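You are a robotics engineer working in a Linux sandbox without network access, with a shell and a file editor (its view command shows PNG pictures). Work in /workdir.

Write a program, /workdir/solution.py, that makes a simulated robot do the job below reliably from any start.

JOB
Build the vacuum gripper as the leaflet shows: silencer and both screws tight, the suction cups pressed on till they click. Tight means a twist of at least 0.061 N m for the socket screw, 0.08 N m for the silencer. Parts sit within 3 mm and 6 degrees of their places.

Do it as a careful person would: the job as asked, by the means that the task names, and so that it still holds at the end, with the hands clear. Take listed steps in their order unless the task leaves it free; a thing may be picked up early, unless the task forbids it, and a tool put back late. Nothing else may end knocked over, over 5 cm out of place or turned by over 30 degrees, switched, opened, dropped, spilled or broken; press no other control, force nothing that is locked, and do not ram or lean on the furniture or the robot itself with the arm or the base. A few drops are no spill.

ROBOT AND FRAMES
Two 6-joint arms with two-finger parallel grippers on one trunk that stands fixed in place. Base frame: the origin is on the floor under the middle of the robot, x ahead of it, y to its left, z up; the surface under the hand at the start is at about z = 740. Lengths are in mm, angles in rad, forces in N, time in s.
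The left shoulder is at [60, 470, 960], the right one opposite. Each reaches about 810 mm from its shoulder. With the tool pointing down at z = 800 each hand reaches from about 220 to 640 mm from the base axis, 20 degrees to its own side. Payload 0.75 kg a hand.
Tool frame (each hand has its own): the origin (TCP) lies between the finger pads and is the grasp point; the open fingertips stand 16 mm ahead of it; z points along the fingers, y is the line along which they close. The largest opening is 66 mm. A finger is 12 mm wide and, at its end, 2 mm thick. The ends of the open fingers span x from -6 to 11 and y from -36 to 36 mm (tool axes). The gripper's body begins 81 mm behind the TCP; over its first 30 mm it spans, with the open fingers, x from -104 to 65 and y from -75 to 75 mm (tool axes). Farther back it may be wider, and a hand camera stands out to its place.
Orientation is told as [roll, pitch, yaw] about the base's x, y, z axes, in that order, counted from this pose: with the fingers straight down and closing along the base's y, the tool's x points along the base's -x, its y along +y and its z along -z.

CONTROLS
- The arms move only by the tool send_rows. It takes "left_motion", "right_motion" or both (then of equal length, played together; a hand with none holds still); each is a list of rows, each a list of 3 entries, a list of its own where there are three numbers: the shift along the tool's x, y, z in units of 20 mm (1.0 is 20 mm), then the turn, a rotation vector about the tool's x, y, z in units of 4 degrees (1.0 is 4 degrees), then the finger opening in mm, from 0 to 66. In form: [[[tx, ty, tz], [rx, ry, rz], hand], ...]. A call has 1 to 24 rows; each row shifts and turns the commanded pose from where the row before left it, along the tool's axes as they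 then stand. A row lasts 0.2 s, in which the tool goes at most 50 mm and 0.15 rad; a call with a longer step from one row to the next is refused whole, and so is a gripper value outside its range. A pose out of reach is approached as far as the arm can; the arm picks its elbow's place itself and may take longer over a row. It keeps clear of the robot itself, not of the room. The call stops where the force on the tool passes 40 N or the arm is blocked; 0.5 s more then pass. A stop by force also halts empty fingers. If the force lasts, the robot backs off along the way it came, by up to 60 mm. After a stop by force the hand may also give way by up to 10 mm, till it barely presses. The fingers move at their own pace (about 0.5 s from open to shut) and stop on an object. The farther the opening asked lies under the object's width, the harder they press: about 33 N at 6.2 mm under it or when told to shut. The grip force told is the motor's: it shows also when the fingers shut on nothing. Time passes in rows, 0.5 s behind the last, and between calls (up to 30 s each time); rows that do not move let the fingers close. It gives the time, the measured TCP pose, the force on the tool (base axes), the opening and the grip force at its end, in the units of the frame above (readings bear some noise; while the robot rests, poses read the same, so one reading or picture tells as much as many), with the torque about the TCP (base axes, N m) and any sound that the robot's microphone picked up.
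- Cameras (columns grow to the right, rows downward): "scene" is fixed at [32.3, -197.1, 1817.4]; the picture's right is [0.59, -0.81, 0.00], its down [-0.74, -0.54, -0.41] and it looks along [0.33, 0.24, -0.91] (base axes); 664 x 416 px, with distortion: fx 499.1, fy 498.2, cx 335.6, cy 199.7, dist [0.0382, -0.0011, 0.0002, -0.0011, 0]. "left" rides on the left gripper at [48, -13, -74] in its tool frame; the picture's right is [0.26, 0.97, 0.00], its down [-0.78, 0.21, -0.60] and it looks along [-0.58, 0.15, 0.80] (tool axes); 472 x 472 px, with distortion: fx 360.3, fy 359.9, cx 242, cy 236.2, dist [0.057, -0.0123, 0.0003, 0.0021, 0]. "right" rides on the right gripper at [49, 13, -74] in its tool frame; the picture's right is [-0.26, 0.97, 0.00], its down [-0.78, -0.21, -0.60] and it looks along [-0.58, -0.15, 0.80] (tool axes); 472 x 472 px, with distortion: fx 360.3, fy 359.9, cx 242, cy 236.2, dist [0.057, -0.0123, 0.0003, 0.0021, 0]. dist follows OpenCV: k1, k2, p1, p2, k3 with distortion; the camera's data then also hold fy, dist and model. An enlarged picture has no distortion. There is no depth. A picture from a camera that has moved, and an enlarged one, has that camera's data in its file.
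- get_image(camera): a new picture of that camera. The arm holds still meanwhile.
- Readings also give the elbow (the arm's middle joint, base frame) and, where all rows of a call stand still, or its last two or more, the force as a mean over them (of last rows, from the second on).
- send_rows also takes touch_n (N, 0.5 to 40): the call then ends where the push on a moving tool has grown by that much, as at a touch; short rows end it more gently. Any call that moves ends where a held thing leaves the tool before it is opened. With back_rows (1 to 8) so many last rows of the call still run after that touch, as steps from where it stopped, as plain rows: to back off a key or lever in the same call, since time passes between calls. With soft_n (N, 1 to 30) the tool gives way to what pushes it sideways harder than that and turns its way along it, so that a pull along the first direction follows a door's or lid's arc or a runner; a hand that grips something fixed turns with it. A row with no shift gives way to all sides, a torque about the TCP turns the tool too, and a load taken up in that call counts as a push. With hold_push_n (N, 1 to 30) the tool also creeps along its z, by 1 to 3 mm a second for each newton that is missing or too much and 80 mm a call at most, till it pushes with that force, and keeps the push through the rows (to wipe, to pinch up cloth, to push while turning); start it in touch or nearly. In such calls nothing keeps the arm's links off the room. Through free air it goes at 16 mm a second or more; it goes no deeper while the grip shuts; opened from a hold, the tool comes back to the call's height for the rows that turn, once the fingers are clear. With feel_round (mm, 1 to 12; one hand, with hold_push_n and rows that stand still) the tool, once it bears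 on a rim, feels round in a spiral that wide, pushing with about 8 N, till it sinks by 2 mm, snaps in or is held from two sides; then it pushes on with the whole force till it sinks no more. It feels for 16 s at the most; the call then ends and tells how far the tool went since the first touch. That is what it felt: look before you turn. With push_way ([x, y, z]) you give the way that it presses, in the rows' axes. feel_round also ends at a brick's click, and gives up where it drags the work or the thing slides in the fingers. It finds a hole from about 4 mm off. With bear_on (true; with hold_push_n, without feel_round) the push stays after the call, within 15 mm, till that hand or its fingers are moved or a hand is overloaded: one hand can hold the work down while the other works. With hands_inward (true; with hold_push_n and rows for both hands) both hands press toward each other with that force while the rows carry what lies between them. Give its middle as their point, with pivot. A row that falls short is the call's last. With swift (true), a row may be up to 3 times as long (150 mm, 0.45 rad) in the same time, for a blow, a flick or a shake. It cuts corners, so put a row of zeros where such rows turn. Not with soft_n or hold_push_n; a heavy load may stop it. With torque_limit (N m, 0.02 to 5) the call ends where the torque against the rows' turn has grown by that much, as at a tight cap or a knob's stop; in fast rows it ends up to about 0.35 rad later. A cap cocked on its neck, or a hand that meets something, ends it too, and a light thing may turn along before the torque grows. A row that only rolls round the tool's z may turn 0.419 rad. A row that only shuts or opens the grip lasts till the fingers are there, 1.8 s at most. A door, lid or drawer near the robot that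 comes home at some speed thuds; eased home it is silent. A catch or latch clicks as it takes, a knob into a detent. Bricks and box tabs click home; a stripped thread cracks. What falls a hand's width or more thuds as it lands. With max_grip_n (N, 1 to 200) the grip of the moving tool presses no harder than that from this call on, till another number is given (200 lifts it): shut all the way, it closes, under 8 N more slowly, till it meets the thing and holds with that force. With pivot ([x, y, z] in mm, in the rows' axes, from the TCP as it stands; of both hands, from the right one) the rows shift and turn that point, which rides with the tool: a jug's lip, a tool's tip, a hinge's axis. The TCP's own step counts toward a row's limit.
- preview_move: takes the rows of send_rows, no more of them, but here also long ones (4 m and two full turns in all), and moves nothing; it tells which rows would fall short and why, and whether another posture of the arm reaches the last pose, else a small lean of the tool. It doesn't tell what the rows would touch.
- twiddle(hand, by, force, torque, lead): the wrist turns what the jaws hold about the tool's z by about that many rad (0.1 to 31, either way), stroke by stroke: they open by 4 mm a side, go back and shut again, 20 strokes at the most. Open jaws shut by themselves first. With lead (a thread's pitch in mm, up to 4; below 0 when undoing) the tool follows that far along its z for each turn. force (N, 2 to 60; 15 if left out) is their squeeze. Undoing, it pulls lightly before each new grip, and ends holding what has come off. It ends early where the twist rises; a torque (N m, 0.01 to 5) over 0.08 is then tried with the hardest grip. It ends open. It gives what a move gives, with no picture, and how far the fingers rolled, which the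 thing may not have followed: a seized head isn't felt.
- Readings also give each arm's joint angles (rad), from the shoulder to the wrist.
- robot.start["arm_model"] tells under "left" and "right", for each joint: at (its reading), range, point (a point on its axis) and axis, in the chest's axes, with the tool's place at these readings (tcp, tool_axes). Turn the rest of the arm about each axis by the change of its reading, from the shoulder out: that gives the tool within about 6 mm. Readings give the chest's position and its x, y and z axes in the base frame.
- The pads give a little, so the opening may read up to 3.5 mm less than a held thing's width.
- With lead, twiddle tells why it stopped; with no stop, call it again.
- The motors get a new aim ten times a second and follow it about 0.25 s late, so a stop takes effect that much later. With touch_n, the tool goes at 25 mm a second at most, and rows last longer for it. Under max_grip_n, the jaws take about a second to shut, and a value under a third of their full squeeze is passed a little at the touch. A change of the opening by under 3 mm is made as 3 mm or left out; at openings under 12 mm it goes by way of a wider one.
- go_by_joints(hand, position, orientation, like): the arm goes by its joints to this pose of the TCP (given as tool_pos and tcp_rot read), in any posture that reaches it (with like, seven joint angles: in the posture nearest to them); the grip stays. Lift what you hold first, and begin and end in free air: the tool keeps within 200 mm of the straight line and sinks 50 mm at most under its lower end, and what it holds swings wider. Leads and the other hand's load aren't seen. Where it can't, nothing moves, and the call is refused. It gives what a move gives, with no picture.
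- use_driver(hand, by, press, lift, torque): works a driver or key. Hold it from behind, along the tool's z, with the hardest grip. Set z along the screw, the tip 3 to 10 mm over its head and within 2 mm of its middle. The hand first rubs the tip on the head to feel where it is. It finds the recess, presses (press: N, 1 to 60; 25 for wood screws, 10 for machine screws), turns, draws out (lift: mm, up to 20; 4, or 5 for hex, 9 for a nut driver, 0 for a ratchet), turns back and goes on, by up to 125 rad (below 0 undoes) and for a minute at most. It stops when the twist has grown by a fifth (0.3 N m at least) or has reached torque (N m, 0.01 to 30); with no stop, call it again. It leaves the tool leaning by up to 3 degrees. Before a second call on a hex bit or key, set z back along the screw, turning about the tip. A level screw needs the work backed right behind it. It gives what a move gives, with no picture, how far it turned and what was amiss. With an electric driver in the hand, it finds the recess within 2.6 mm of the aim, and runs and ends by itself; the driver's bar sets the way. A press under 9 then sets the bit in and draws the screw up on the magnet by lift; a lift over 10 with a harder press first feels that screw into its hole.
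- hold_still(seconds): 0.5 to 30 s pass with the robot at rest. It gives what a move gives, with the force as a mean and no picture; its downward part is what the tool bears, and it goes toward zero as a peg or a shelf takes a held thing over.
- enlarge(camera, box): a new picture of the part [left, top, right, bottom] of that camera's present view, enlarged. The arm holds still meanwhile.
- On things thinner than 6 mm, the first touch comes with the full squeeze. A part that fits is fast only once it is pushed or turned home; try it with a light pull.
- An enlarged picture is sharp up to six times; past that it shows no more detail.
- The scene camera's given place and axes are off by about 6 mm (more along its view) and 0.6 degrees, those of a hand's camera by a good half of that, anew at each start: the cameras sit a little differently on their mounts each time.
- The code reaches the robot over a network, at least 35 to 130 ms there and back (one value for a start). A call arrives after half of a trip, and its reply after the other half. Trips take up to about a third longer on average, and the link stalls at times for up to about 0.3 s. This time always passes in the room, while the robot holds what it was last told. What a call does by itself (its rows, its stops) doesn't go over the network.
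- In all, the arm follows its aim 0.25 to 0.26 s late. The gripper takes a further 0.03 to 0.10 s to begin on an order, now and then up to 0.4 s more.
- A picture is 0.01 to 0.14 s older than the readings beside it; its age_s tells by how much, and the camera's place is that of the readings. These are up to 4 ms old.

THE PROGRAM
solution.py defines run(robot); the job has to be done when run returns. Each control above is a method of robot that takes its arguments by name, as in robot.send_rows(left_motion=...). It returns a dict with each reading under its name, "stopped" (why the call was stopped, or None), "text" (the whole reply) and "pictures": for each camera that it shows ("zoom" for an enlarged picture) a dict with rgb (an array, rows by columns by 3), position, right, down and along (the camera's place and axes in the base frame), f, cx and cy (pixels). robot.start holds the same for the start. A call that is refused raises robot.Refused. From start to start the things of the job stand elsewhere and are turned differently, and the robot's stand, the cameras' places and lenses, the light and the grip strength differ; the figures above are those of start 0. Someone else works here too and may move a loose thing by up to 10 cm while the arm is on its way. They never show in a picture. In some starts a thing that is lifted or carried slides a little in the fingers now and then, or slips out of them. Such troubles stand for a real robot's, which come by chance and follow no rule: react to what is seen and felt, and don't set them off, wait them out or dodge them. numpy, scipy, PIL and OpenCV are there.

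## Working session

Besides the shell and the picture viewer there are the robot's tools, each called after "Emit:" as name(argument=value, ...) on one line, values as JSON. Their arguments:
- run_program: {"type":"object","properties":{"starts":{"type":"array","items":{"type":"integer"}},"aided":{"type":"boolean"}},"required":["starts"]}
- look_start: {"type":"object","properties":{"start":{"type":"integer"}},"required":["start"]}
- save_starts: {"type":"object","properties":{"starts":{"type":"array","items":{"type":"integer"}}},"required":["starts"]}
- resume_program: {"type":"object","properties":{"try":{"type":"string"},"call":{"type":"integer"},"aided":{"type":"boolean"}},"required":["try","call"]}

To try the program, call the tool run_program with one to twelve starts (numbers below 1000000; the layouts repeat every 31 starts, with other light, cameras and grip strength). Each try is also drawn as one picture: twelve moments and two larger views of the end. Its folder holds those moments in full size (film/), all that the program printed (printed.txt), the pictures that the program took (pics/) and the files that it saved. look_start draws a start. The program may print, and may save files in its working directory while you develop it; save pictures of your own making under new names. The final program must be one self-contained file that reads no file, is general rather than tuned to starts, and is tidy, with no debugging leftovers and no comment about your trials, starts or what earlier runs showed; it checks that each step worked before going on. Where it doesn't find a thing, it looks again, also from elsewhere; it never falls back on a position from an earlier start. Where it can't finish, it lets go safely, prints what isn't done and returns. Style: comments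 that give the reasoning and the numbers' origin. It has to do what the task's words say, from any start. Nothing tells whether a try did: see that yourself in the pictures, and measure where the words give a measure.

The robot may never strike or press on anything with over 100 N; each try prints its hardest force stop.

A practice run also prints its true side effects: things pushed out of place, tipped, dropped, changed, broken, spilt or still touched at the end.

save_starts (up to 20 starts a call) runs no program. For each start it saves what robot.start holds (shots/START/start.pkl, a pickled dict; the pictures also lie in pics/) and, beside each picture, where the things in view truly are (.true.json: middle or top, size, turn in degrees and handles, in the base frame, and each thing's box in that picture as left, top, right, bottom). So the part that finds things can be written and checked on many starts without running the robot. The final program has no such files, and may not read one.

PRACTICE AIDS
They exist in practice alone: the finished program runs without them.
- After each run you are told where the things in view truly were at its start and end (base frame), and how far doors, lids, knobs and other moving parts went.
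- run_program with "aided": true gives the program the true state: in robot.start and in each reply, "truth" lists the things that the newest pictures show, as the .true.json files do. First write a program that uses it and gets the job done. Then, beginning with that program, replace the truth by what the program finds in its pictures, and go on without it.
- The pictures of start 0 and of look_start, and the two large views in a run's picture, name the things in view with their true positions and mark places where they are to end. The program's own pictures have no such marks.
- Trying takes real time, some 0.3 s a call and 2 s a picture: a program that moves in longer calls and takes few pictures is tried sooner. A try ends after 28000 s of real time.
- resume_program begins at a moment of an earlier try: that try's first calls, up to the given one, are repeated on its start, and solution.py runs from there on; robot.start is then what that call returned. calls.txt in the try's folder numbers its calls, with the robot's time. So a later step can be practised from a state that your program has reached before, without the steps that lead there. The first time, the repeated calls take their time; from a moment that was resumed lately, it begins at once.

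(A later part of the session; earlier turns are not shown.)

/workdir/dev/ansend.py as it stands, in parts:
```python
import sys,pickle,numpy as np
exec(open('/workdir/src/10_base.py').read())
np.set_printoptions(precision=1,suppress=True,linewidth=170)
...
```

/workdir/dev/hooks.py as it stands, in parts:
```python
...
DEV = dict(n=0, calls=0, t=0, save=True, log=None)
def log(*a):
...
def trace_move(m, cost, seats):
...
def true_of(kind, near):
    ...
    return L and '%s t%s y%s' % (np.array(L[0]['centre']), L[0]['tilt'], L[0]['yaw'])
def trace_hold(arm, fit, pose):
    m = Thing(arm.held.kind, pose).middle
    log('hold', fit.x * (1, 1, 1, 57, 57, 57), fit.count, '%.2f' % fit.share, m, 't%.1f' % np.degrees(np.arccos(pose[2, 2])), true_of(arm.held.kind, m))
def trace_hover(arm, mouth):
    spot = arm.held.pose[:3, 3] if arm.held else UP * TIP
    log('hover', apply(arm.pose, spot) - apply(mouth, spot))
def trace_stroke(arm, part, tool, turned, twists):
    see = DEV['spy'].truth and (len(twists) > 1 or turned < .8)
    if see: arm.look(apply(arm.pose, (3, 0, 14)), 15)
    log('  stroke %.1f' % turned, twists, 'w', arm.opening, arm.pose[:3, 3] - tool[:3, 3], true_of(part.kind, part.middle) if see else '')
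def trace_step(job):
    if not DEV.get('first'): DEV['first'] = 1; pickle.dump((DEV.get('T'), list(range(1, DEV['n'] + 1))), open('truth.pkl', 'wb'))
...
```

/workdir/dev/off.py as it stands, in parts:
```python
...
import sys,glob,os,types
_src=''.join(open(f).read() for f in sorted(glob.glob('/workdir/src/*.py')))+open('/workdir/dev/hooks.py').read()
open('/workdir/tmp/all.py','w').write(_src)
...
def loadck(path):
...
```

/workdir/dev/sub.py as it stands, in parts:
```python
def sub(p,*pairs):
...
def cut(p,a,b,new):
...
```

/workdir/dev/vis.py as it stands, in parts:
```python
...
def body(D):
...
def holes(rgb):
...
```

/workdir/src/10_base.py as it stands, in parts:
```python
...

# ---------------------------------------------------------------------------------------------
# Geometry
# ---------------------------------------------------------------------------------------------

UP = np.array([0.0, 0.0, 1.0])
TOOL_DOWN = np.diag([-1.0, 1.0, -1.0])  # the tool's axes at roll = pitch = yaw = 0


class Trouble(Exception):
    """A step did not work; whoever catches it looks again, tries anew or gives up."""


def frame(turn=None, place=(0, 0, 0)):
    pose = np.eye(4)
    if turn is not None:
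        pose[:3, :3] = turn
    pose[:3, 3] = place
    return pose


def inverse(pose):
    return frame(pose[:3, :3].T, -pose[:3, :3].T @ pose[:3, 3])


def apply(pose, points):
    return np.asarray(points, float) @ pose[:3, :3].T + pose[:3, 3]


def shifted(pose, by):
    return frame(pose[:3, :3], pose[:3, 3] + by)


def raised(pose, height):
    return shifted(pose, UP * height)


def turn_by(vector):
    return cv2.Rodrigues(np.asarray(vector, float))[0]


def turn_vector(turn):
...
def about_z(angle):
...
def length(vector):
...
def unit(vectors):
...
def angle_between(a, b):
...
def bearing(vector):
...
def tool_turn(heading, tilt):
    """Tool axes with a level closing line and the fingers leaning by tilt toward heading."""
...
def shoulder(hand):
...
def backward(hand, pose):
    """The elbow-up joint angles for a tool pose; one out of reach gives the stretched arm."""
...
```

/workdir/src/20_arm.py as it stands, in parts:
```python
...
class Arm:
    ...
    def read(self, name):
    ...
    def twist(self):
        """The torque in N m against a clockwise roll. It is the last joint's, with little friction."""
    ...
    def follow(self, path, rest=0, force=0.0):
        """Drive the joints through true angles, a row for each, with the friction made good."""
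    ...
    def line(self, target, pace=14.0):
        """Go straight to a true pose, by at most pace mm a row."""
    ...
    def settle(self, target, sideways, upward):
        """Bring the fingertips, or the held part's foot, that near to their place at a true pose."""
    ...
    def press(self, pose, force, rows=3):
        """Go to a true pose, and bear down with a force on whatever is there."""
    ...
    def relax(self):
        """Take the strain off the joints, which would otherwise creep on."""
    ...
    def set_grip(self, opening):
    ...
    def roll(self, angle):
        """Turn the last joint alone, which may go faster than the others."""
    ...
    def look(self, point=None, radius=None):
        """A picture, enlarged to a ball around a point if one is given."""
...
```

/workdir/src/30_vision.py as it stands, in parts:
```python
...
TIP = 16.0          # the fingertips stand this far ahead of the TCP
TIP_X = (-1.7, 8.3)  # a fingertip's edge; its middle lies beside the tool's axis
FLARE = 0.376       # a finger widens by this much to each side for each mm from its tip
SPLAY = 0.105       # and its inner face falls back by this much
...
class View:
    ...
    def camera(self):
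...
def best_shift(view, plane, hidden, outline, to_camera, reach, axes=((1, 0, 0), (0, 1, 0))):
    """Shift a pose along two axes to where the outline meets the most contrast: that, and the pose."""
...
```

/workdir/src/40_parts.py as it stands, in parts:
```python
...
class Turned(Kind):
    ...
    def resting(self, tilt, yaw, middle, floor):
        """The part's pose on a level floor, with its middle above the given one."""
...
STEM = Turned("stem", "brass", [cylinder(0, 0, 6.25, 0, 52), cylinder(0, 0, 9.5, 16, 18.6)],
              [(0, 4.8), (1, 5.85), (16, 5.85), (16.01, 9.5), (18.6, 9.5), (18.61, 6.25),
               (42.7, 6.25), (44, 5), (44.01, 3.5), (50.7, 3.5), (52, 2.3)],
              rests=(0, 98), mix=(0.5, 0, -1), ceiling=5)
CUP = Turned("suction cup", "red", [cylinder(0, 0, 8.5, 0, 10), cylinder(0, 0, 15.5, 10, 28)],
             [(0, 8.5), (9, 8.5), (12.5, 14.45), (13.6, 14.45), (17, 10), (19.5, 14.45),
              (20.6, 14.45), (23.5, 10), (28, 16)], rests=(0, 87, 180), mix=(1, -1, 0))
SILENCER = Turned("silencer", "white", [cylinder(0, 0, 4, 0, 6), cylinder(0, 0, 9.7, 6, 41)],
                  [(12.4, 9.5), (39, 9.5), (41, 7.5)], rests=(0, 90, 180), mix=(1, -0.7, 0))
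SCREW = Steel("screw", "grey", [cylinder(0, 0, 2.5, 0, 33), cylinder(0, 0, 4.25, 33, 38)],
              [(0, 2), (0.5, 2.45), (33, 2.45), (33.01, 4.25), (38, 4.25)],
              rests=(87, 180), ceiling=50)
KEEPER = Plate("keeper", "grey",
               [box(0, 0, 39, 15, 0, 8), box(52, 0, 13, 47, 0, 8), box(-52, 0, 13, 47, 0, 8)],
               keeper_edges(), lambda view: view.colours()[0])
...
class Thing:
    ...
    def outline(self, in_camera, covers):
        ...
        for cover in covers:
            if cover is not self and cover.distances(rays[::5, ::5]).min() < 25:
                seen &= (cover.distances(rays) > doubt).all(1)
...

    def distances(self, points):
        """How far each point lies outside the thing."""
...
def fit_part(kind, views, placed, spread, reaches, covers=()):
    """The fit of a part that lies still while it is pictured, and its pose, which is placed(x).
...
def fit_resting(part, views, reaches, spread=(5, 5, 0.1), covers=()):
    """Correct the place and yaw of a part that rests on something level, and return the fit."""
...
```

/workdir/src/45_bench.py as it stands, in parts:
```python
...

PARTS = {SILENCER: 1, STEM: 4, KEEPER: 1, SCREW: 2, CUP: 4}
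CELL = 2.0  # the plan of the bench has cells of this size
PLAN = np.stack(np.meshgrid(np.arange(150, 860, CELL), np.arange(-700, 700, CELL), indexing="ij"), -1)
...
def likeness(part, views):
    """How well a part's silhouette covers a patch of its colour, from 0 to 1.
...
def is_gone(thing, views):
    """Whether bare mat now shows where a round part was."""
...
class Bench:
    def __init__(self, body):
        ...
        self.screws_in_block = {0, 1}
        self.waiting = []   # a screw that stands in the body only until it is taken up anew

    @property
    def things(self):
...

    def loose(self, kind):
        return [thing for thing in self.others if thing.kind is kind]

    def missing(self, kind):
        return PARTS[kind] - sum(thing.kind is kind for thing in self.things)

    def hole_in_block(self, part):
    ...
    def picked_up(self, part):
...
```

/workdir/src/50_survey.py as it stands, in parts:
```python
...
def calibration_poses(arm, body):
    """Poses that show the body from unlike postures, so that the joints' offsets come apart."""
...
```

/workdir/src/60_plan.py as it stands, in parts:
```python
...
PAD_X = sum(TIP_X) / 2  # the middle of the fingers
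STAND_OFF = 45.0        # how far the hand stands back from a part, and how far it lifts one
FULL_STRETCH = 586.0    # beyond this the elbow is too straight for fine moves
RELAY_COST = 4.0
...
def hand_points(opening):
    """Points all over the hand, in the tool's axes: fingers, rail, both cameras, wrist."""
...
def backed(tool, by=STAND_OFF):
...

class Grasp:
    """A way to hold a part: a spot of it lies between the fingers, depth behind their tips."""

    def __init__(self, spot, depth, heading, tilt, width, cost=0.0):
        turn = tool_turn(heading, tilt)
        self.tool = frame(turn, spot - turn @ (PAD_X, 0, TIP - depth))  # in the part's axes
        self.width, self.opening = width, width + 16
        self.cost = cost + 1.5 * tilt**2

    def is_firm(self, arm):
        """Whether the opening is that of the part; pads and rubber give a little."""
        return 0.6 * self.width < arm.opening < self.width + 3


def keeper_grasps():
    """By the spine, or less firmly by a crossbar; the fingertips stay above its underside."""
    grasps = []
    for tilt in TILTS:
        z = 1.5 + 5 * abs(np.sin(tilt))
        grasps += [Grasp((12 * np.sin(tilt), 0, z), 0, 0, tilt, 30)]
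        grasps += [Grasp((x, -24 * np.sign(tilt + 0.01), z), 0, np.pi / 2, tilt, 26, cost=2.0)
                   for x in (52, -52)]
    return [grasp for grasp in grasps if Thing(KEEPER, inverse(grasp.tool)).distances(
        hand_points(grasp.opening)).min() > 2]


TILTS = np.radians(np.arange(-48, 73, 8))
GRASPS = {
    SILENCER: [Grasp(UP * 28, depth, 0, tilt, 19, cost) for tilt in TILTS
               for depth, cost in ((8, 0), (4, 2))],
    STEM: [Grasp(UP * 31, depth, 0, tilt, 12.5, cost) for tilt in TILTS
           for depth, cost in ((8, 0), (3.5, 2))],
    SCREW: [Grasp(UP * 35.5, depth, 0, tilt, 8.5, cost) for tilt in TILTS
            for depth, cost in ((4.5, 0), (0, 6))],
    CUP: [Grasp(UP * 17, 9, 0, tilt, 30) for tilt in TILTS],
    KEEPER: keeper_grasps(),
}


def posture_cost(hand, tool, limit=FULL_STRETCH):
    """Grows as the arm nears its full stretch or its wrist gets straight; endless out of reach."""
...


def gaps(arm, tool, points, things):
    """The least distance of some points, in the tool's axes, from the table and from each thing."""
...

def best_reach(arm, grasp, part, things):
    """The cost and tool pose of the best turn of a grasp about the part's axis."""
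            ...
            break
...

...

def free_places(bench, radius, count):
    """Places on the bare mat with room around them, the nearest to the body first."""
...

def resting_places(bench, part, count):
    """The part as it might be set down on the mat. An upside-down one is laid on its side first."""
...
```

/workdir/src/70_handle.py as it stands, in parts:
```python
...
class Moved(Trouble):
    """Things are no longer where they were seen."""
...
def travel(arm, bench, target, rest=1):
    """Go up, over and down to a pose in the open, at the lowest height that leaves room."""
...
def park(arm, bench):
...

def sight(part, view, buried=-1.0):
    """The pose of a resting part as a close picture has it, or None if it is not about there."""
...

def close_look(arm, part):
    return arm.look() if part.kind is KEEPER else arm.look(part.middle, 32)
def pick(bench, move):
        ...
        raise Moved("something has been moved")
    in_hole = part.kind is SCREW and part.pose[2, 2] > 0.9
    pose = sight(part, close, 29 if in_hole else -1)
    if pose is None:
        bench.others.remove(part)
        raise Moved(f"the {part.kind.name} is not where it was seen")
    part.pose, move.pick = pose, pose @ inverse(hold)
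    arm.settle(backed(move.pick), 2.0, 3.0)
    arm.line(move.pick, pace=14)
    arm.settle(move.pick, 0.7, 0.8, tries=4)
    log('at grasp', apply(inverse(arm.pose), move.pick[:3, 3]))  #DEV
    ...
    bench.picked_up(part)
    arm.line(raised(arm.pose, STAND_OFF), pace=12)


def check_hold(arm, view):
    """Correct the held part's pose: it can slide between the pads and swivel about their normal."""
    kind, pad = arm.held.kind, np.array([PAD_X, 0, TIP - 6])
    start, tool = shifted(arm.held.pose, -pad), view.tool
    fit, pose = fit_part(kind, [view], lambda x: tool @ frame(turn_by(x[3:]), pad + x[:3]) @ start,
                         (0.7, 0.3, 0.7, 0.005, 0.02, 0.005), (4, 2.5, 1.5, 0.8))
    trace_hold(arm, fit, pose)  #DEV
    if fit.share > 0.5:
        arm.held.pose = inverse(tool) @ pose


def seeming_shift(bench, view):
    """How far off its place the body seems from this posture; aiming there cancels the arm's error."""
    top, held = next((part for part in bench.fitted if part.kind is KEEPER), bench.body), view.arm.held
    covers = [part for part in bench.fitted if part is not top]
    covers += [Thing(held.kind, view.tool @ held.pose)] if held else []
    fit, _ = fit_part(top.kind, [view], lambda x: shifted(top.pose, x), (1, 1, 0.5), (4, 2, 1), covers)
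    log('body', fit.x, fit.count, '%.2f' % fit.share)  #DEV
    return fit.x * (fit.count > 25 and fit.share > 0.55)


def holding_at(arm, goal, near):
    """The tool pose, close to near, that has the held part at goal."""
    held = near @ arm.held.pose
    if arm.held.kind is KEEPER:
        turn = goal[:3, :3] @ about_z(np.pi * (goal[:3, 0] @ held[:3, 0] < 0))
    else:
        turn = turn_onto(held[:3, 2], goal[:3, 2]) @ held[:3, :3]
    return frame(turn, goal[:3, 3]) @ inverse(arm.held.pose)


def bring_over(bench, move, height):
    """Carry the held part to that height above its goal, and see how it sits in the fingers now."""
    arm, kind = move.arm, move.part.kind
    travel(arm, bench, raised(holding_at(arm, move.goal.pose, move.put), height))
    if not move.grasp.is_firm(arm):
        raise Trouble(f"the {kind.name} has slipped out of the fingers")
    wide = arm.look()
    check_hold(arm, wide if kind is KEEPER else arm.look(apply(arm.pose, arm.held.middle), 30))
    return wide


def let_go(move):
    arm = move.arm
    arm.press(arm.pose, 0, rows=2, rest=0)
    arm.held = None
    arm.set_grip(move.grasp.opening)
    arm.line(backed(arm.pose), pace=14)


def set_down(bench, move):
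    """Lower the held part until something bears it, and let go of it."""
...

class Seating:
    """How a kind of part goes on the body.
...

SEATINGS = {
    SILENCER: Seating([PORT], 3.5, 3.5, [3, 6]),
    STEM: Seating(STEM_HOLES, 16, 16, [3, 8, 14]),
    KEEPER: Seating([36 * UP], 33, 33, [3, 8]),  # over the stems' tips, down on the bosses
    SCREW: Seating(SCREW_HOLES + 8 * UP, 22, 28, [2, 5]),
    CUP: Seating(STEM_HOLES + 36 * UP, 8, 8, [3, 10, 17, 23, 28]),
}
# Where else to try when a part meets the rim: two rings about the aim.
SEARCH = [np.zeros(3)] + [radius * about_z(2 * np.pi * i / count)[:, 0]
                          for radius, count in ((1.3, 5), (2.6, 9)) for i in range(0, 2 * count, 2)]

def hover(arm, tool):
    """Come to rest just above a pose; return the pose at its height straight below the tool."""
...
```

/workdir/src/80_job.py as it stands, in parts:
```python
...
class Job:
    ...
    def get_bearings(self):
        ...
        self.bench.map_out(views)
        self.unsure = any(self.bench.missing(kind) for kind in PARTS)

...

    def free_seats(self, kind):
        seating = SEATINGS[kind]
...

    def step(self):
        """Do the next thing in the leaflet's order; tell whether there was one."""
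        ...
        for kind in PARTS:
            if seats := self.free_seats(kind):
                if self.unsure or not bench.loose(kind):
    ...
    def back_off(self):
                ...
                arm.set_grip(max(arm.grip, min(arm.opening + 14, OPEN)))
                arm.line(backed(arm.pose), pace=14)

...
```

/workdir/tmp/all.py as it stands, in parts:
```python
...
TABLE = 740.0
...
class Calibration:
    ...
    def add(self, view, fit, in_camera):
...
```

```bash
cd /workdir && python3 - <<'E'
exec(open('/workdir/dev/sub.py').read())
sub('40_parts.py',('if cover is not self and cover.distances','if cover.distances'),
('cover.distances(rays[::5, ::5]).min() < 25','cover.distances(rays[::5, ::5]).min(initial=99) < 25'))
sub('45_bench.py',('''    def loose(self, kind):''','''    def besides(self, part):
        """Everything but the part at that place."""
        return [thing for thing in self.things
                if thing.kind is not part.kind or length(thing.middle - part.middle) > 5]

    def loose(self, kind):'''),
('''        self.waiting = []   # a screw that stands in the body only until it is taken up anew
''','''        self.waiting = []   # a screw that stands in the body only until it is taken up anew
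        self.doubted = []   # places where a close look did not show the part that was expected
'''))
cut('60_plan.py','class Grasp:','def posture_cost','''class Grasp:
    """A way to hold a part: a spot of it lies between the fingers, depth behind their tips."""

    def __init__(self, spot, depth, heading, tilt, width, cost=0.0, aside=0.0):
        turn = tool_turn(heading, tilt)
        self.tool = frame(turn, spot - turn @ (PAD_X + aside, 0, TIP - depth))  # in the part's axes
        self.width, self.opening, self.cost = width, width + 16, cost

    def is_firm(self, arm):
        """Whether the opening is that of the part; pads and rubber give a little."""
        return 0.6 * self.width < arm.opening < self.width + 3


TILTS = np.radians(np.arange(-144, 145, 8))


def round_grasps(kind, *holds):
    """Grasps at each tilt for each (height, width, depth, cost), unless a collar is in the way."""
    pad = [(x, SPLAY * depth, TIP - depth) for depth in np.arange(-1, 40, 1.5)
           for x in np.linspace(TIP_X[0] - FLARE * depth - 1, TIP_X[1] + FLARE * depth + 1, 20)]
    # Leaning fingers reach a part that lies low on the mat with their lower corners only.
    grasps = [Grasp(UP * z, depth, 0, tilt, width, cost, aside=-2 * np.sin(2 * tilt) * (cost > 0))
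              for z, width, depth, cost in holds for tilt in TILTS]
    return [grasp for grasp in grasps if Thing(kind, inverse(grasp.tool)).distances(
        np.add(pad, (0, grasp.width / 2, 0))).min() > -0.7]


def keeper_grasps():
    """By the spine, or less firmly by a crossbar; the fingertips stay above its underside."""
    grasps = []
    for tilt in TILTS[abs(TILTS) < 1.3]:
        z = 1.5 + 5 * abs(np.sin(tilt))
        grasps += [Grasp((12 * np.sin(tilt), 0, z), 0, 0, tilt, 30)]
        grasps += [Grasp((x, -24 * np.sign(tilt + 0.01), z), 0, np.pi / 2, tilt, 26, cost=2.0)
                   for x in (52, -52)]
    return [grasp for grasp in grasps if Thing(KEEPER, inverse(grasp.tool)).distances(
        hand_points(grasp.opening)).min() > 2]


GRASPS = {
    SILENCER: round_grasps(SILENCER, (28, 19, 8, 0), (28, 19, 4.5, 2)),
    STEM: round_grasps(STEM, (31, 12.5, 8, 0), (31, 12.5, 4, 2), (38, 12.5, 4, 4), (7, 11.7, 4, 5)),
    SCREW: round_grasps(SCREW, (35.5, 8.5, 4.5, 0), (35.5, 8.5, 1.7, 5)),
    CUP: round_grasps(CUP, (17, 30, 9, 0), (19, 30, 5, 4)),
    KEEPER: keeper_grasps(),
}


''')
cut('60_plan.py','def best_reach(','def free_places','''def best_reach(arm, hold, opening, part, things):
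    """The cost and the tool's pose for the best turn, about a part's axis, of a hold on it."""
    spins = np.arange(0, 2 * np.pi, np.pi if part.kind is KEEPER else np.pi / 16)
    tools = [part.pose @ frame(about_z(spin)) @ hold for spin in spins]
    ways = [(posture_cost(arm.hand, tool) + 0.75 * angle_between(tool[:3, 2], -UP) ** 2, tool)
            for tool in tools if abs(tool[2, 1]) < 0.15 and tool[2, 2] < -0.25]
    best = np.inf, None
    for cost, tool in sorted(ways, key=first):
        if cost >= best[0]:
            break
        if any(np.isinf(posture_cost(arm.hand, pose, FULL_STRETCH + 8))
               for pose in (backed(tool), raised(tool, STAND_OFF))):
            continue
        # The hand comes and goes along its fingers, and lifts and lowers the part straight up.
        swept = np.concatenate([hand_points(opening) + way for way in
                                (0, -20 * UP, -STAND_OFF * UP, 20 * tool[2, :3], STAND_OFF * tool[2, :3])])
        best = min(best, (cost + crowding(gaps(arm, tool, swept, things)), tool), key=first)
    return best


def crowding(clear):
    """A cost that grows as these gaps narrow."""
    if clear.min() < 0.3:
        return np.inf
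    return (1.5 * np.maximum(1 - clear / 14, 0) ** 2 + np.maximum(1 - clear / 4, 0)).sum()


class Station:
    """A place that a part is taken from or brought to."""

    def __init__(self, part, things):
        self.part = part
        self.reach = functools.cache(
            lambda arm, grasp: best_reach(arm, grasp.tool, grasp.opening, part, things))


class Move:
    """The cheapest way to carry a part between two stations in one grasp."""

    def __init__(self, arms, source, goal):
        self.part, self.goal, self.cost = source.part, goal.part, np.inf
        for grasp, arm in itertools.product(GRASPS[self.part.kind], arms):
            cost = grasp.cost
            for station in (source, goal):
                cost += station.reach(arm, grasp)[0] if cost < self.cost else 0
            if cost < self.cost:
                self.cost, self.arm, self.grasp = cost, arm, grasp
                self.pick, self.put = source.reach(arm, grasp)[1], goal.reach(arm, grasp)[1]

    def aim_at(self, bench, goals):
        """Choose anew among some goals, the first ones first, with the part as it now sits in the hand."""
        hold, least = inverse(self.arm.held.pose), np.inf
        for goal in goals:
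            cost, put = best_reach(self.arm, hold, self.grasp.opening, goal, bench.besides(goal))
            if cost < least - 2:
                least, self.goal, self.put = cost, goal, put
        if np.isinf(least):
            raise Trouble(f"the {self.part.kind.name} sits askew in the fingers")


''')
cut('60_plan.py','def resting_places',None,'''def standing_stops(bench, kind):
    """A part as it might be set down the right way up. A screw stands only in one of its holes."""
    if kind is SCREW:
        return [seat for seat in bench.free_seats(SCREW) if bench.besides(seat) == bench.things]
    if kind is KEEPER:
        return [Thing(kind, frame(about_z(yaw), (*place[:2], TABLE)))
                for place in free_places(bench, 70, 10) for yaw in np.arange(0, np.pi, np.pi / 6)]
    return [Thing(kind, kind.resting(0, 0, place, TABLE)) for place in free_places(bench, 30, 10)]


def lying_stops(bench, kind):
    """A round part as it might be laid on its side, to be taken up anew from another direction."""
    tilts = [] if kind is KEEPER else kind.rests[np.sin(kind.rests) > 0.5]
    return [Thing(kind, kind.resting(tilt, yaw, place, TABLE)) for tilt in tilts
            for place in free_places(bench, 45, 6) for yaw in np.arange(0, 2 * np.pi, np.pi / 6)]


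def best_way(arms, source, goal, stages, enough):
    """The whole cost and the first move of the best way with at most one stop from each stage."""
    move = Move(arms, source, goal)
    best = move.cost, move
    for stage, stops in reversed(list(enumerate(stages))):
        for stop in stops:
            if best[0] < enough + RELAY_COST * (len(stages) - stage):
                break
            move = Move(arms, source, stop)
            if move.cost + RELAY_COST < best[0]:
                rest, _ = best_way(arms, stop, goal, stages[stage + 1:], enough)
                best = min(best, (move.cost + RELAY_COST + rest, move), key=first)
    return best


def next_move(arms, bench, seats):
    """The move that brings a loose part to one of these free seats, or on its way there."""
    kind = seats[0].kind
    if not bench.loose(kind):
        raise Trouble(f"no {kind.name} is to be seen")
    sources, goals = ([Station(part, bench.besides(part)) for part in parts]
                      for parts in (bench.loose(kind), seats))
    hardship = {station: Move(arms, station, station).cost / 2 for station in sources + goals}
    costs = [[min(Move(arms, source, goal).cost, 20) for goal in goals] for source in sources]
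    pairs = [(sources[i], goals[j]) for i, j in zip(*linear_sum_assignment(costs))]
    # The hardest seat comes first, while the fewest parts are in the way.
    for source, goal in sorted(pairs, key=lambda pair: -hardship[pair[1]]):
        least = hardship[source] + hardship[goal]
        if np.isinf(least):
            continue
        is_upright = source.part.pose[2, 2] > 0.9 and kind is not SCREW
        stages = [[Station(stop, bench.besides(source.part)) for stop in stops(bench, kind)]
                  for stops in (lying_stops, standing_stops)[int(is_upright):]]
        cost, move = best_way(arms, source, goal, stages, least + 3)
        if np.isfinite(cost):
            trace_move(move, cost, seats)  #DEV
            return move
    raise Trouble(f"there is no way to bring a {kind.name} to its place")


''')
sub('10_base.py',('''def frame(turn=None''','''def first(pair):
    return pair[0]


def frame(turn=None'''))
import re
for f in ('45_bench.py','70_handle.py'):
    s=open('src/'+f).read(); s=re.sub(r'key=lambda (\w+): \1\[0\]','key=first',s); open('src/'+f,'w').write(s)

# seats move to the bench
s=open('src/70_handle.py').read(); i=s.index('class Seating:'); j=s.index('# Where else to try')
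seat=s[i:j]; open('src/70_handle.py','w').write(s[:i].rstrip('\n')+'\n\n'+s[j:])
sub('45_bench.py',('''PARTS = {SILENCER: 1, STEM: 4, KEEPER: 1, SCREW: 2, CUP: 4}
''','\n'+seat.replace('SEATINGS = {','SEATINGS = {  # in the leaflet\'s order')),
('''        return PARTS[kind] - sum(thing.kind is kind for thing in self.things)
''','''        return len(SEATINGS[kind].mouths) - sum(thing.kind is kind for thing in self.things)

    def free_seats(self, kind):
        """The parts of that kind that the body still lacks, as they are to lie."""
        seating = SEATINGS[kind]
        seats = [Thing(kind, self.body.pose @ frame(place=mouth - seating.lies * UP))
                 for mouth in seating.mouths]
        taken = [part.middle for part in self.fitted if part.kind is kind]
        return [seat for seat in seats if all(length(seat.middle - place) > 20 for place in taken)]
'''))
cut('80_job.py','    def free_seats(self','    def step(self','')
s=open('src/80_job.py').read().replace('in PARTS','in SEATINGS').replace('self.free_seats','bench.free_seats').replace(', pace=14','');open('src/80_job.py','w').write(s)

cut('70_handle.py','def sight(part','def close_look','''def sight(part, view, covers):
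    """The pose of a resting part as a close picture has it, or None if it is not about there."""
    kind = part.kind
    seen = inverse(view.camera) @ part.pose
    outline = part.outline(seen, covers)
    if len(outline) < 0.25 * len(kind.outline(seen)):
        return None if is_gone(part, [view]) else part.pose
    _, seen = best_shift(view, kind.plane(view), view.fingers, outline, seen, 7)
    found = Thing(kind, view.camera @ seen)
    reaches = (5, 3, 2, 1, 0.6) if kind is KEEPER else (2, 1.2, 0.6)
    fit = fit_resting(found, [view], reaches, (3, 3, 3), covers)
    score = 1 if kind is SCREW else likeness(found, [view])
    if kind is not KEEPER:
        # A small part's size tells its distance poorly; its height is known better than that.
        ray, doubt = unit(found.middle - view.camera[:3, 3]), np.array([4, 4, 1.2])
        slide = (part.middle - found.middle) @ (ray / doubt**2) / length(ray / doubt) ** 2
        found.pose = shifted(found.pose, slide * ray)
    log('sight', found.middle - part.middle, fit.x, fit.count, '%.2f %.2f' % (fit.share, score), true_of(kind, found.middle))  #DEV
    if fit.share > 0.4 and score > 0.5 and length(found.middle - part.middle) < 9:
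        return found.pose
    return None


''')
sub('70_handle.py',('''    in_hole = part.kind is SCREW and part.pose[2, 2] > 0.9
    pose = sight(part, close, 29 if in_hole else -1)
    if pose is None:
        bench.others.remove(part)
        raise Moved(f"the {part.kind.name} is not where it was seen")
    part.pose, move.pick = pose, pose @ inverse(hold)
''','''    pose = sight(part, close, bench.besides(part))
    if pose is not None:
        part.pose, move.pick = pose, pose @ inverse(hold)
    elif all(length(part.middle - place) > 6 for place in bench.doubted):
        # If the next look around finds it here again, that outweighs one close picture.
        bench.doubted.append(part.middle)
        bench.others.remove(part)
        raise Moved(f"the {part.kind.name} is not where it was seen")
'''),('arm.line(move.pick, pace=14)','arm.line(move.pick)'),('arm.settle(move.pick, 0.7, 0.8, tries=4)','arm.settle(move.pick, 0.7, 0.8)'),
('arm.line(raised(arm.pose, STAND_OFF), pace=12)','arm.line(raised(arm.pose, STAND_OFF))'))
cut('70_handle.py','def check_hold','def holding_at','''def check_hold(arm, view):
    """Correct the held part's pose: it can slide between the pads and swivel about their normal."""
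    kind, pad = arm.held.kind, np.array([PAD_X, 0, TIP - 6])
    # A cup's bellows are squeezed oval.
    squeezed = frame(np.diag([1, min(arm.opening / 27.8, 1) if kind is CUP else 1, 1]))
    tool, in_camera, plane = view.tool @ squeezed, inverse(arm.mount) @ squeezed, kind.plane(view)

    def slipped(hold, x):
        return frame(turn_by(x[3:]), pad + x[:3]) @ shifted(hold, -pad)

    def refined(hold, slide, swivel):
        fit, _ = fit_part(kind, [view], lambda x: tool @ slipped(hold, x),
                          (slide, 0.3, slide, 0.005, swivel, 0.005), (4, 2.5, 1.5, 0.8))
        return fit, slipped(hold, fit.x)

    def roughly(swivel):
        seen = in_camera @ slipped(arm.held.pose, np.array([0, 0, 0, 0, swivel, 0]))
        score, seen = best_shift(view, plane, view.fingers, kind.outline(seen), seen, 14,
                                 in_camera[:3, ::2].T)
        return -score, np.linalg.inv(in_camera) @ seen

    fit, hold = refined(arm.held.pose, 0.7, 0.02)
    guesses = sorted(map(roughly, np.arange(-1.6, 1.7, 0.16)), key=first)[:3]
    rival = max((refined(guess, 2.0, 0.1) for _, guess in guesses), key=lambda find: find[0].count)
    trace_hold(arm, view, fit, hold, *rival)  #DEV
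    # Mostly the part sits as it was taken, so another pose has to be clearly better.
    if rival[0].share > max(0.7, fit.share + 0.15) and rival[0].count > fit.count + 10:
        fit, hold = rival
    if fit.share > 0.5:
        arm.held.pose = hold


def look_at_held(move):
    """Make sure that the part is still held; tell whether it sits about as it did."""
    arm, before = move.arm, move.arm.held.pose
    if not move.grasp.is_firm(arm):
        raise Trouble(f"the {move.part.kind.name} has slipped out of the fingers")
    middle = None if move.part.kind is KEEPER else apply(arm.pose, arm.held.middle)
    check_hold(arm, arm.look(middle, 30))
    slip = inverse(before) @ arm.held.pose
    return length(slip[:3, 3]) < 4 and length(turn_vector(slip[:3, :3])) < 0.1


def seeming_shift(bench, view):
    """How far off its place the body seems from this posture; aiming there cancels the arm's error."""
    top, held = next((part for part in bench.fitted if part.kind is KEEPER), bench.body), view.arm.held
    covers = bench.besides(top) + ([Thing(held.kind, view.tool @ held.pose)] if held else [])
    fit, _ = fit_part(top.kind, [view], lambda x: shifted(top.pose, x), (1, 1, 0.5), (4, 2, 1), covers)
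    log('body', fit.x, fit.count, '%.2f' % fit.share)  #DEV
    return fit.x * (fit.count > 25 and fit.share > 0.55)


''')
cut('70_handle.py','def bring_over','def set_down','''def bring_over(bench, move, height):
    """Carry the held part to that height above its goal, and allow for how it has slipped."""
    for _ in range(3):
        travel(move.arm, bench, raised(holding_at(move.arm, move.goal.pose, move.put), height))
        if look_at_held(move):
            return
        move.aim_at(bench, [move.goal])
    raise Trouble(f"the {move.part.kind.name} keeps slipping in the fingers")


def let_go(move):
    arm = move.arm
    arm.relax()
    arm.held = None
    arm.set_grip(move.grasp.opening)
    arm.line(backed(arm.pose))


''')
cut('70_handle.py','def hover(',None,'''def hover(arm, tool, sideways=0.5):
    """Come to rest just above a pose; return the pose at its height straight below the tool."""
    arm.line(raised(tool, 3.5), pace=10)
    arm.settle(raised(tool, 3.5), sideways, 1.5)
    trace_hover(arm, tool)  #DEV
    return raised(arm.pose, tool[2, 3] - arm.pose[2, 3])


def sink(arm, mouth, depth, forces):
    """Lower the tool from a pose in small steps, pushing harder where it sticks; return how far."""
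    sunk, clicks = -3.0, arm.held.kind is CUP and len(forces) > 1
    arm.sounds = ""
    for force in forces:
        if force > 10 and sunk < 3:
            break  # on a rim, a hard push would only tip the part over in the fingers
        while True:
            before, step = sunk, 2.5 if sunk < 4 else 6
            arm.press(raised(mouth, -min(max(sunk, 0) + step, depth + 1)), force)
            sunk = mouth[2, 3] - arm.pose[2, 3]
            log('  sink', force, arm.pose[:3, 3] - mouth[:3, 3], arm.read('contact_force'), arm.opening)  #DEV
            is_stuck = sunk < before + 0.8
            if "snap" in arm.sounds if clicks else sunk > depth - (0.12 * depth + 0.5 if is_stuck else 0.5):
                return sunk
            if is_stuck:
                break
    return sunk


def is_seated(bench, arm, part):
    """Look whether a part that was just let go of stays in its seat; in doubt, look from elsewhere."""
    if sight(part, close_look(arm, part), bench.things) is not None:
        return True
    views = []
    for pose in list(calibration_poses(arm, bench.body.pose))[:3]:
        travel(arm, bench, pose)
        views.append(arm.look(part.middle, 90))
    log('second look', likeness(part, views))  #DEV
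    return likeness(part, views) > 0.5


def insert(bench, move):
    """Put the held part in its seat and let go of it."""
    arm, kind = move.arm, move.part.kind
    seating = SEATINGS[kind]
    for tried, offset in enumerate(SEARCH):
        if tried % 2 == 0:
            bring_over(bench, move, seating.lies + 22)
            goal = shifted(move.goal.pose, seeming_shift(bench, arm.look()))
            aim = raised(holding_at(arm, goal, arm.pose), seating.lies)
        sunk = sink(arm, hover(arm, shifted(aim, offset)), seating.release, seating.forces)
        if "snap" in arm.sounds if kind is CUP else sunk > 0.55 * seating.release:
            break
    else:
        raise Trouble(f"the {kind.name} did not go in")
    let_go(move)
    # A screw hardly shows against the keeper; the fingers feel for it when they come to turn it.
    if kind is not SCREW and not is_seated(bench, arm, Thing(kind, goal)):
        raise Trouble(f"the {kind.name} did not stay in its place")
    return move.goal


def carry(bench, move, to_seat):
    """Pick a part up and bring it to its goal; if it will not go there, put it down again."""
    def deliver(fits):
        in_hole = kind is SCREW and move.goal.pose[2, 2] > 0.9
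        part = insert(bench, move) if fits or in_hole else set_down(bench, move)
        (bench.fitted.append if fits else bench.put_down)(part)

    arm, kind = move.arm, move.part.kind
    try:
        pick(bench, move)
        deliver(to_seat)
    except Trouble as trouble:
        if not isinstance(trouble, Moved):
            move.grasp.cost += 1.0  # so that the next try differs
        if arm.held and move.grasp.is_firm(arm):
            log('PUT BACK', trouble)  #DEV
            arm.line(raised(arm.pose, 30))
            look_at_held(move)
            move.aim_at(bench, [move.part] + standing_stops(bench, kind) + lying_stops(bench, kind))
            deliver(False)
        raise


''')
open('src/75_tighten.py','w').write('''# ---------------------------------------------------------------------------------------------
# Tightening with the fingers, as the leaflet shows no tool
# ---------------------------------------------------------------------------------------------


class Thread:
    """A threaded part: how far it screws in and by how many turns, its head's width, how high
    above its foot the fingertips go, and the twist in N m that it is to bear."""

    def __init__(self, depth, turns, width, tips, twist):
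        self.depth, self.turns, self.width, self.tips, self.twist = depth, turns, width, tips, twist


THREADS = {SILENCER: Thread(3.0, 3, 19, 32, 0.08), SCREW: Thread(4.8, 6, 8.5, 33, 0.061)}


class Turning:
    """A way for a hand to turn a part, in strokes from -half to +half, clockwise from above.

    An upright hand only rolls. One that has to lean in order to reach would climb off the head that
    way, so the whole arm swings it round the part's axis.
    """

    def __init__(self, arm, part, lean, half):
        self.arm, self.thread, self.lean, self.half = arm, THREADS[part.kind], lean, half
        self.rolls = lean < 0.07
        self.opening = self.thread.width + 7
        self.spot = apply(part.pose, UP * (self.thread.tips - self.thread.depth))
        self.angle = 0.0

    def pose(self, angle):
        """The tool's pose, with the lower corners of its fingertips level with the spot."""
        heading = bearing(self.spot - shoulder(self.arm.hand))
        if self.rolls:
            turn, x = tool_turn(heading, self.lean) @ about_z(angle), 0.5
        else:
            turn, x = tool_turn(heading - angle, self.lean), min(PAD_X + 8 * self.lean, TIP_X[1] - 2)
        return frame(turn, self.spot + UP * (TIP_X[1] - x) * np.sin(self.lean) - turn @ (x, 0, TIP))

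    def cost(self, things):
        """Fewer strokes and less lean are better."""
        poses = [self.pose(angle) for angle in np.linspace(-self.half, self.half, 7)]
        cost = max(posture_cost(self.arm.hand, pose, FULL_STRETCH + 6 * self.rolls) for pose in poses)
        if np.isfinite(cost):
            cost += max(crowding(gaps(self.arm, pose, hand_points(self.opening), things)) for pose in poses)
        return cost + 8 * self.lean + 3 / self.half

    def take_hold(self, angle):
        """Let go, turn back to that angle and grip; tell whether the part is between the fingers."""
        arm, tool = self.arm, self.pose(angle)
        arm.set_grip(self.opening)
        if self.rolls:
            arm.roll(turn_vector(arm.pose[:3, :3].T @ tool[:3, :3])[2])
        miss = apply(arm.pose, UP * TIP) - apply(tool, UP * TIP)
        if not self.rolls or length(miss[:2]) > 2.4 or abs(miss[2]) > 0.2 * self.thread.width:
            arm.press(hover(arm, tool, 0.9), 1.5)
            if self.rolls:
                arm.relax()
        arm.set_grip(0)
        self.angle = angle
        log('  took', apply(inverse(tool), apply(arm.pose, UP * TIP)) - UP * TIP, arm.opening)  #DEV
        return self.holds

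    @property
    def holds(self):
        return 0.6 * self.thread.width < self.arm.opening < self.thread.width + 3

    def turn(self, by):
        """Turn on with the fingers shut, and return the twist at the end."""
        if self.rolls:
            self.arm.roll(by)
        else:
            angles = self.angle + np.linspace(0, by, int(by / 0.13) + 2)[1:]
            self.arm.follow([backward(self.arm.hand, self.pose(angle)) for angle in angles], force=2.0)
        self.angle += by
        return self.arm.twist

    def stroke(self, steps):
        """Take a new hold and turn by these angles: the twist after each, or None if the hold failed."""
        try:
            if self.take_hold(-sum(steps) / 2):
                twists = np.array([self.turn(step) for step in steps])
                if self.holds:
                    return twists
        except Stopped:
            pass
        self.arm.set_grip(self.opening)
        self.arm.line(raised(self.arm.pose, 8))
        return None


def tighten(arms, bench, part):
    """Turn a part stroke by stroke until the fingers slip on it with more than the asked twist."""
    things = [thing for thing in bench.besides(part) if thing.kind is not KEEPER or part.kind is SILENCER]
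    ways = [Turning(arm, part, lean, half) for arm in arms for lean in np.arange(0, 0.75, 0.02)
            for half in ((1.2, 0.6) if lean < 0.07 else (0.65, 0.45))]
    cost, turning = min(((way.cost(things), way) for way in ways), key=first)
    if np.isinf(cost):
        raise Trouble(f"the {part.kind.name} is out of reach")
    arm, thread = turning.arm, turning.thread
    log('tighten', arm.hand, 'lean %.2f half %.2f cost %.1f' % (turning.lean, turning.half, cost))  #DEV
    park(arm.other, bench)
    arm.grip = turning.opening
    travel(arm, bench, backed(turning.pose(0), 35))
    turning.spot += seeming_shift(bench, arm.look())
    arm.line(raised(turning.pose(0), 8))

    # The twist on a slipping head waxes and wanes every eighth of a turn, so a test spans that in
    # small steps. The first test, on the loose part, tells the wrist's own friction.
    test, idle = [0.1] * 9, None
    turns, passed, missed = 0.0, 0, 0
    while passed < 2:
        steps = test if idle is None or turns > thread.turns else [2 * turning.half]
        twists = turning.stroke(steps)
        missed = missed + 1 if twists is None else 0
        if missed > 3 and idle is None:
            bench.fitted.remove(part)
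            raise Trouble(f"the {part.kind.name} is not in its hole")
        if missed > 3 or turns > thread.turns + 3:
            raise Trouble(f"the {part.kind.name} does not get tight")
        if twists is not None:
            turns += sum(steps) / (2 * np.pi)
            idle = twists.mean() if idle is None else idle
            # A reading is off by about 0.02 N m, so the three highest are taken together.
            passed += steps is test and np.sort(twists)[-3:].mean() - idle > thread.twist
        trace_stroke(turning, part, turns, twists, idle)  #DEV
    arm.set_grip(turning.opening)
    arm.line(backed(arm.pose, 35))
    part.pose = raised(part.pose, -thread.depth)


''')
cut('/workdir/dev/hooks.py','def trace_hold','def trace_hover','''def trace_hold(arm, view, fit, hold, fit2, hold2):
    m = Thing(arm.held.kind, view.tool @ hold).middle; d = hold2 @ inverse(arm.held.pose)
    log('hold', (fit.x * (1, 1, 1, 57, 57, 57))[[0, 1, 2, 4]].round(1), fit.count, '%.2f' % fit.share, '| rival', (hold2 - arm.held.pose)[:3, 3].round(1), '%.0fdeg' % np.degrees(turn_vector(d[:3, :3])[1]), fit2.count, '%.2f' % fit2.share, m.round(1), true_of(arm.held.kind, m))
''')
cut('/workdir/dev/hooks.py','def trace_stroke','def trace_step','''def trace_stroke(t, part, turned, twists, idle):
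    arm = t.arm; see = DEV['spy'].truth and (twists is None or len(twists) > 1 or DEV.get('see'))
    if see: arm.look(apply(arm.pose, (3, 0, 14)), 15)
    log('  stroke %.1f' % turned, twists if twists is None else twists - idle, 'idle %.3f' % (idle or 0), 'w', arm.opening, (apply(arm.pose, UP * TIP) - apply(t.pose(t.angle), UP * TIP)).round(1), true_of(part.kind, part.middle) if see else '')
''')
E
cat > tmp/t1.py <<'E'
exec(open('/workdir/dev/off.py').read())
for run,ck,kind in (('21',273,STEM),('27',291,STEM),('11',931,CUP),('5',2248,CUP)):
    job=loadck('027_start%s/ck_j_%d.pkl'%(run,ck)); b=job.bench; print('==',run); t0=time.time()
    for p in b.loose(kind): print(p.middle.round(),'axis',p.pose[:3,2],sorted(((round(float(t.distances(p.middle))),t.kind.name) for t in b.things if t is not p))[:2])
    for _ in range(8):
        seats=b.free_seats(kind)
        if not seats: break
        DEV['t']=time.time()-t0
        try: m=next_move(job.arms,b,seats)
        except Trouble as e: print(e); break
        b.picked_up(m.part); (b.fitted.append if m.goal in seats else b.put_down)(m.goal)
    print('%.0f s'%(time.time()-t0))
E
python3 dev/build.py dev/x_full.py; python3 dev/names.py; python3 tmp/t1.py
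```

```text
undefined STATE in restore
unused: ['time']
unknown attrs: ['BytesIO', 'Pickler', 'SPREAD', 'Unpickler', '__dict__', '__module__', 'b64decode', 'decompress', 'enlarge', 'format_exc', 'getvalue', 'send_rows', 'stdout', 'write']
unused attrs: ['__getattr__', 'persistent_id', 'persistent_load', 'reducer_override']
== 21
[419. 191. 748.] axis [ 0.97 -0.2  -0.14] [(19, 'keeper rest'), (26, 'keeper')]
[273 0s v77] MOVE stem left [419. 191. 748.] -> [370.  80. 749.] RELAY w 11.7 cost 15.7 pick 6/416 [-0.1  0.7 -2.6] put 6/506 [0.1 1.  1.3]
[273 17s v77] MOVE stem right [370.  80. 749.] -> [481. -99. 812.]  w 12.5 cost 5.4 pick 34/533 [-0.6  0.6  1.1] put 64/535 [1.2 1.3 1. ]
18 s
== 27
[ 488. -106.  748.] axis [ 0.64  0.75 -0.14] [(28, 'body'), (43, 'stem')]
[569. 191. 749.] axis [ 0.99  0.02 -0.14] [(55, 'stem board'), (109, 'keeper')]
[291 0s v74] MOVE stem right [ 488. -106.  748.] -> [ 410. -120.  749.] RELAY w 11.7 cost 19.5 pick 30/444 [ 0.4  0.3 -0.6] put 30/479 [ 0.7  1.  -2. ]
[291 4s v74] MOVE stem left [569. 191. 749.] -> [410. 240. 749.] RELAY w 12.5 cost 18.0 pick 14/545 [-0.2  0.9  0.7] put 14/402 [-0.4  0.6  1.5]
[291 10s v74] MOVE stem left [410. 240. 749.] -> [390.  20. 766.] RELAY w 12.5 cost 9.5 pick 42/506 [0.5 1.4 0.6] put 56/548 [-1.   1.3  2.1]
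[291 13s v74] MOVE stem right [390.  20. 766.] -> [ 583. -208.  812.]  w 12.5 cost 0.6 pick 16/537 [ 0.   0.8 -0. ] put 16/534 [-0.   0.9  0.1]
[291 15s v74] MOVE stem right [ 410. -120.  749.] -> [ 515. -207.  812.]  w 12.5 cost 5.3 pick 42/555 [-0.6  1.5 -0.9] put 56/545 [-0.9  1.5  2.1]
16 s
== 11
[ 282. -492.  754.] axis [ 0. -0. -1.] [(46, 'peg board'), (126, 'suction cup')]
[ 411. -431.  755.] axis [ 0.99 -0.13  0.05] [(23, 'peg board'), (48, 'screw block')]
[931 0s v148] MOVE suction cup right [ 411. -431.  755.] -> [ 290. -100.  755.] RELAY w 30 cost 12.5 pick 9/321 [-0.1  0.4 -2.8] put 9/419 [-0.2  0.7 -1.9]
[931 3s v148] MOVE suction cup right [ 282. -492.  754.] -> [ 510. -200.  755.] RELAY w 30 cost 13.0 pick 44/374 [0.  1.3 0. ] put 49/405 [ 1.9  0.5 -2.4]
[931 5s v148] MOVE suction cup right [ 510. -200.  755.] -> [430. -47. 844.]  w 30 cost 3.2 pick 15/578 [-0.1  1.5 -0.4] put 72/548 [ 1.3  1.5 -2.1]
[931 6s v148] MOVE suction cup right [ 290. -100.  755.] -> [ 430. -151.  844.]  w 30 cost 4.0 pick 15/466 [ 0.2  1.  -2.4] put 72/544 [1.1 1.8 0.9]
7 s
== 5
[351. 235. 754.] axis [ 0.  0. -1.] [(47, 'body'), (69, 'stem')]
[2248 0s v225] MOVE suction cup left [351. 235. 754.] -> [430. 280. 755.] RELAY w 30 cost 13.0 pick 52/399 [-1.   1.1  2.6] put 41/505 [0.5 1.5 0.6]
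[2248 4s v225] MOVE suction cup left [430. 280. 755.] -> [408. 199. 844.]  w 30 cost 4.9 pick 15/390 [-0.4  0.6  1.5] put 72/425 [-1.3  1.4 -0.6]
4 s
```

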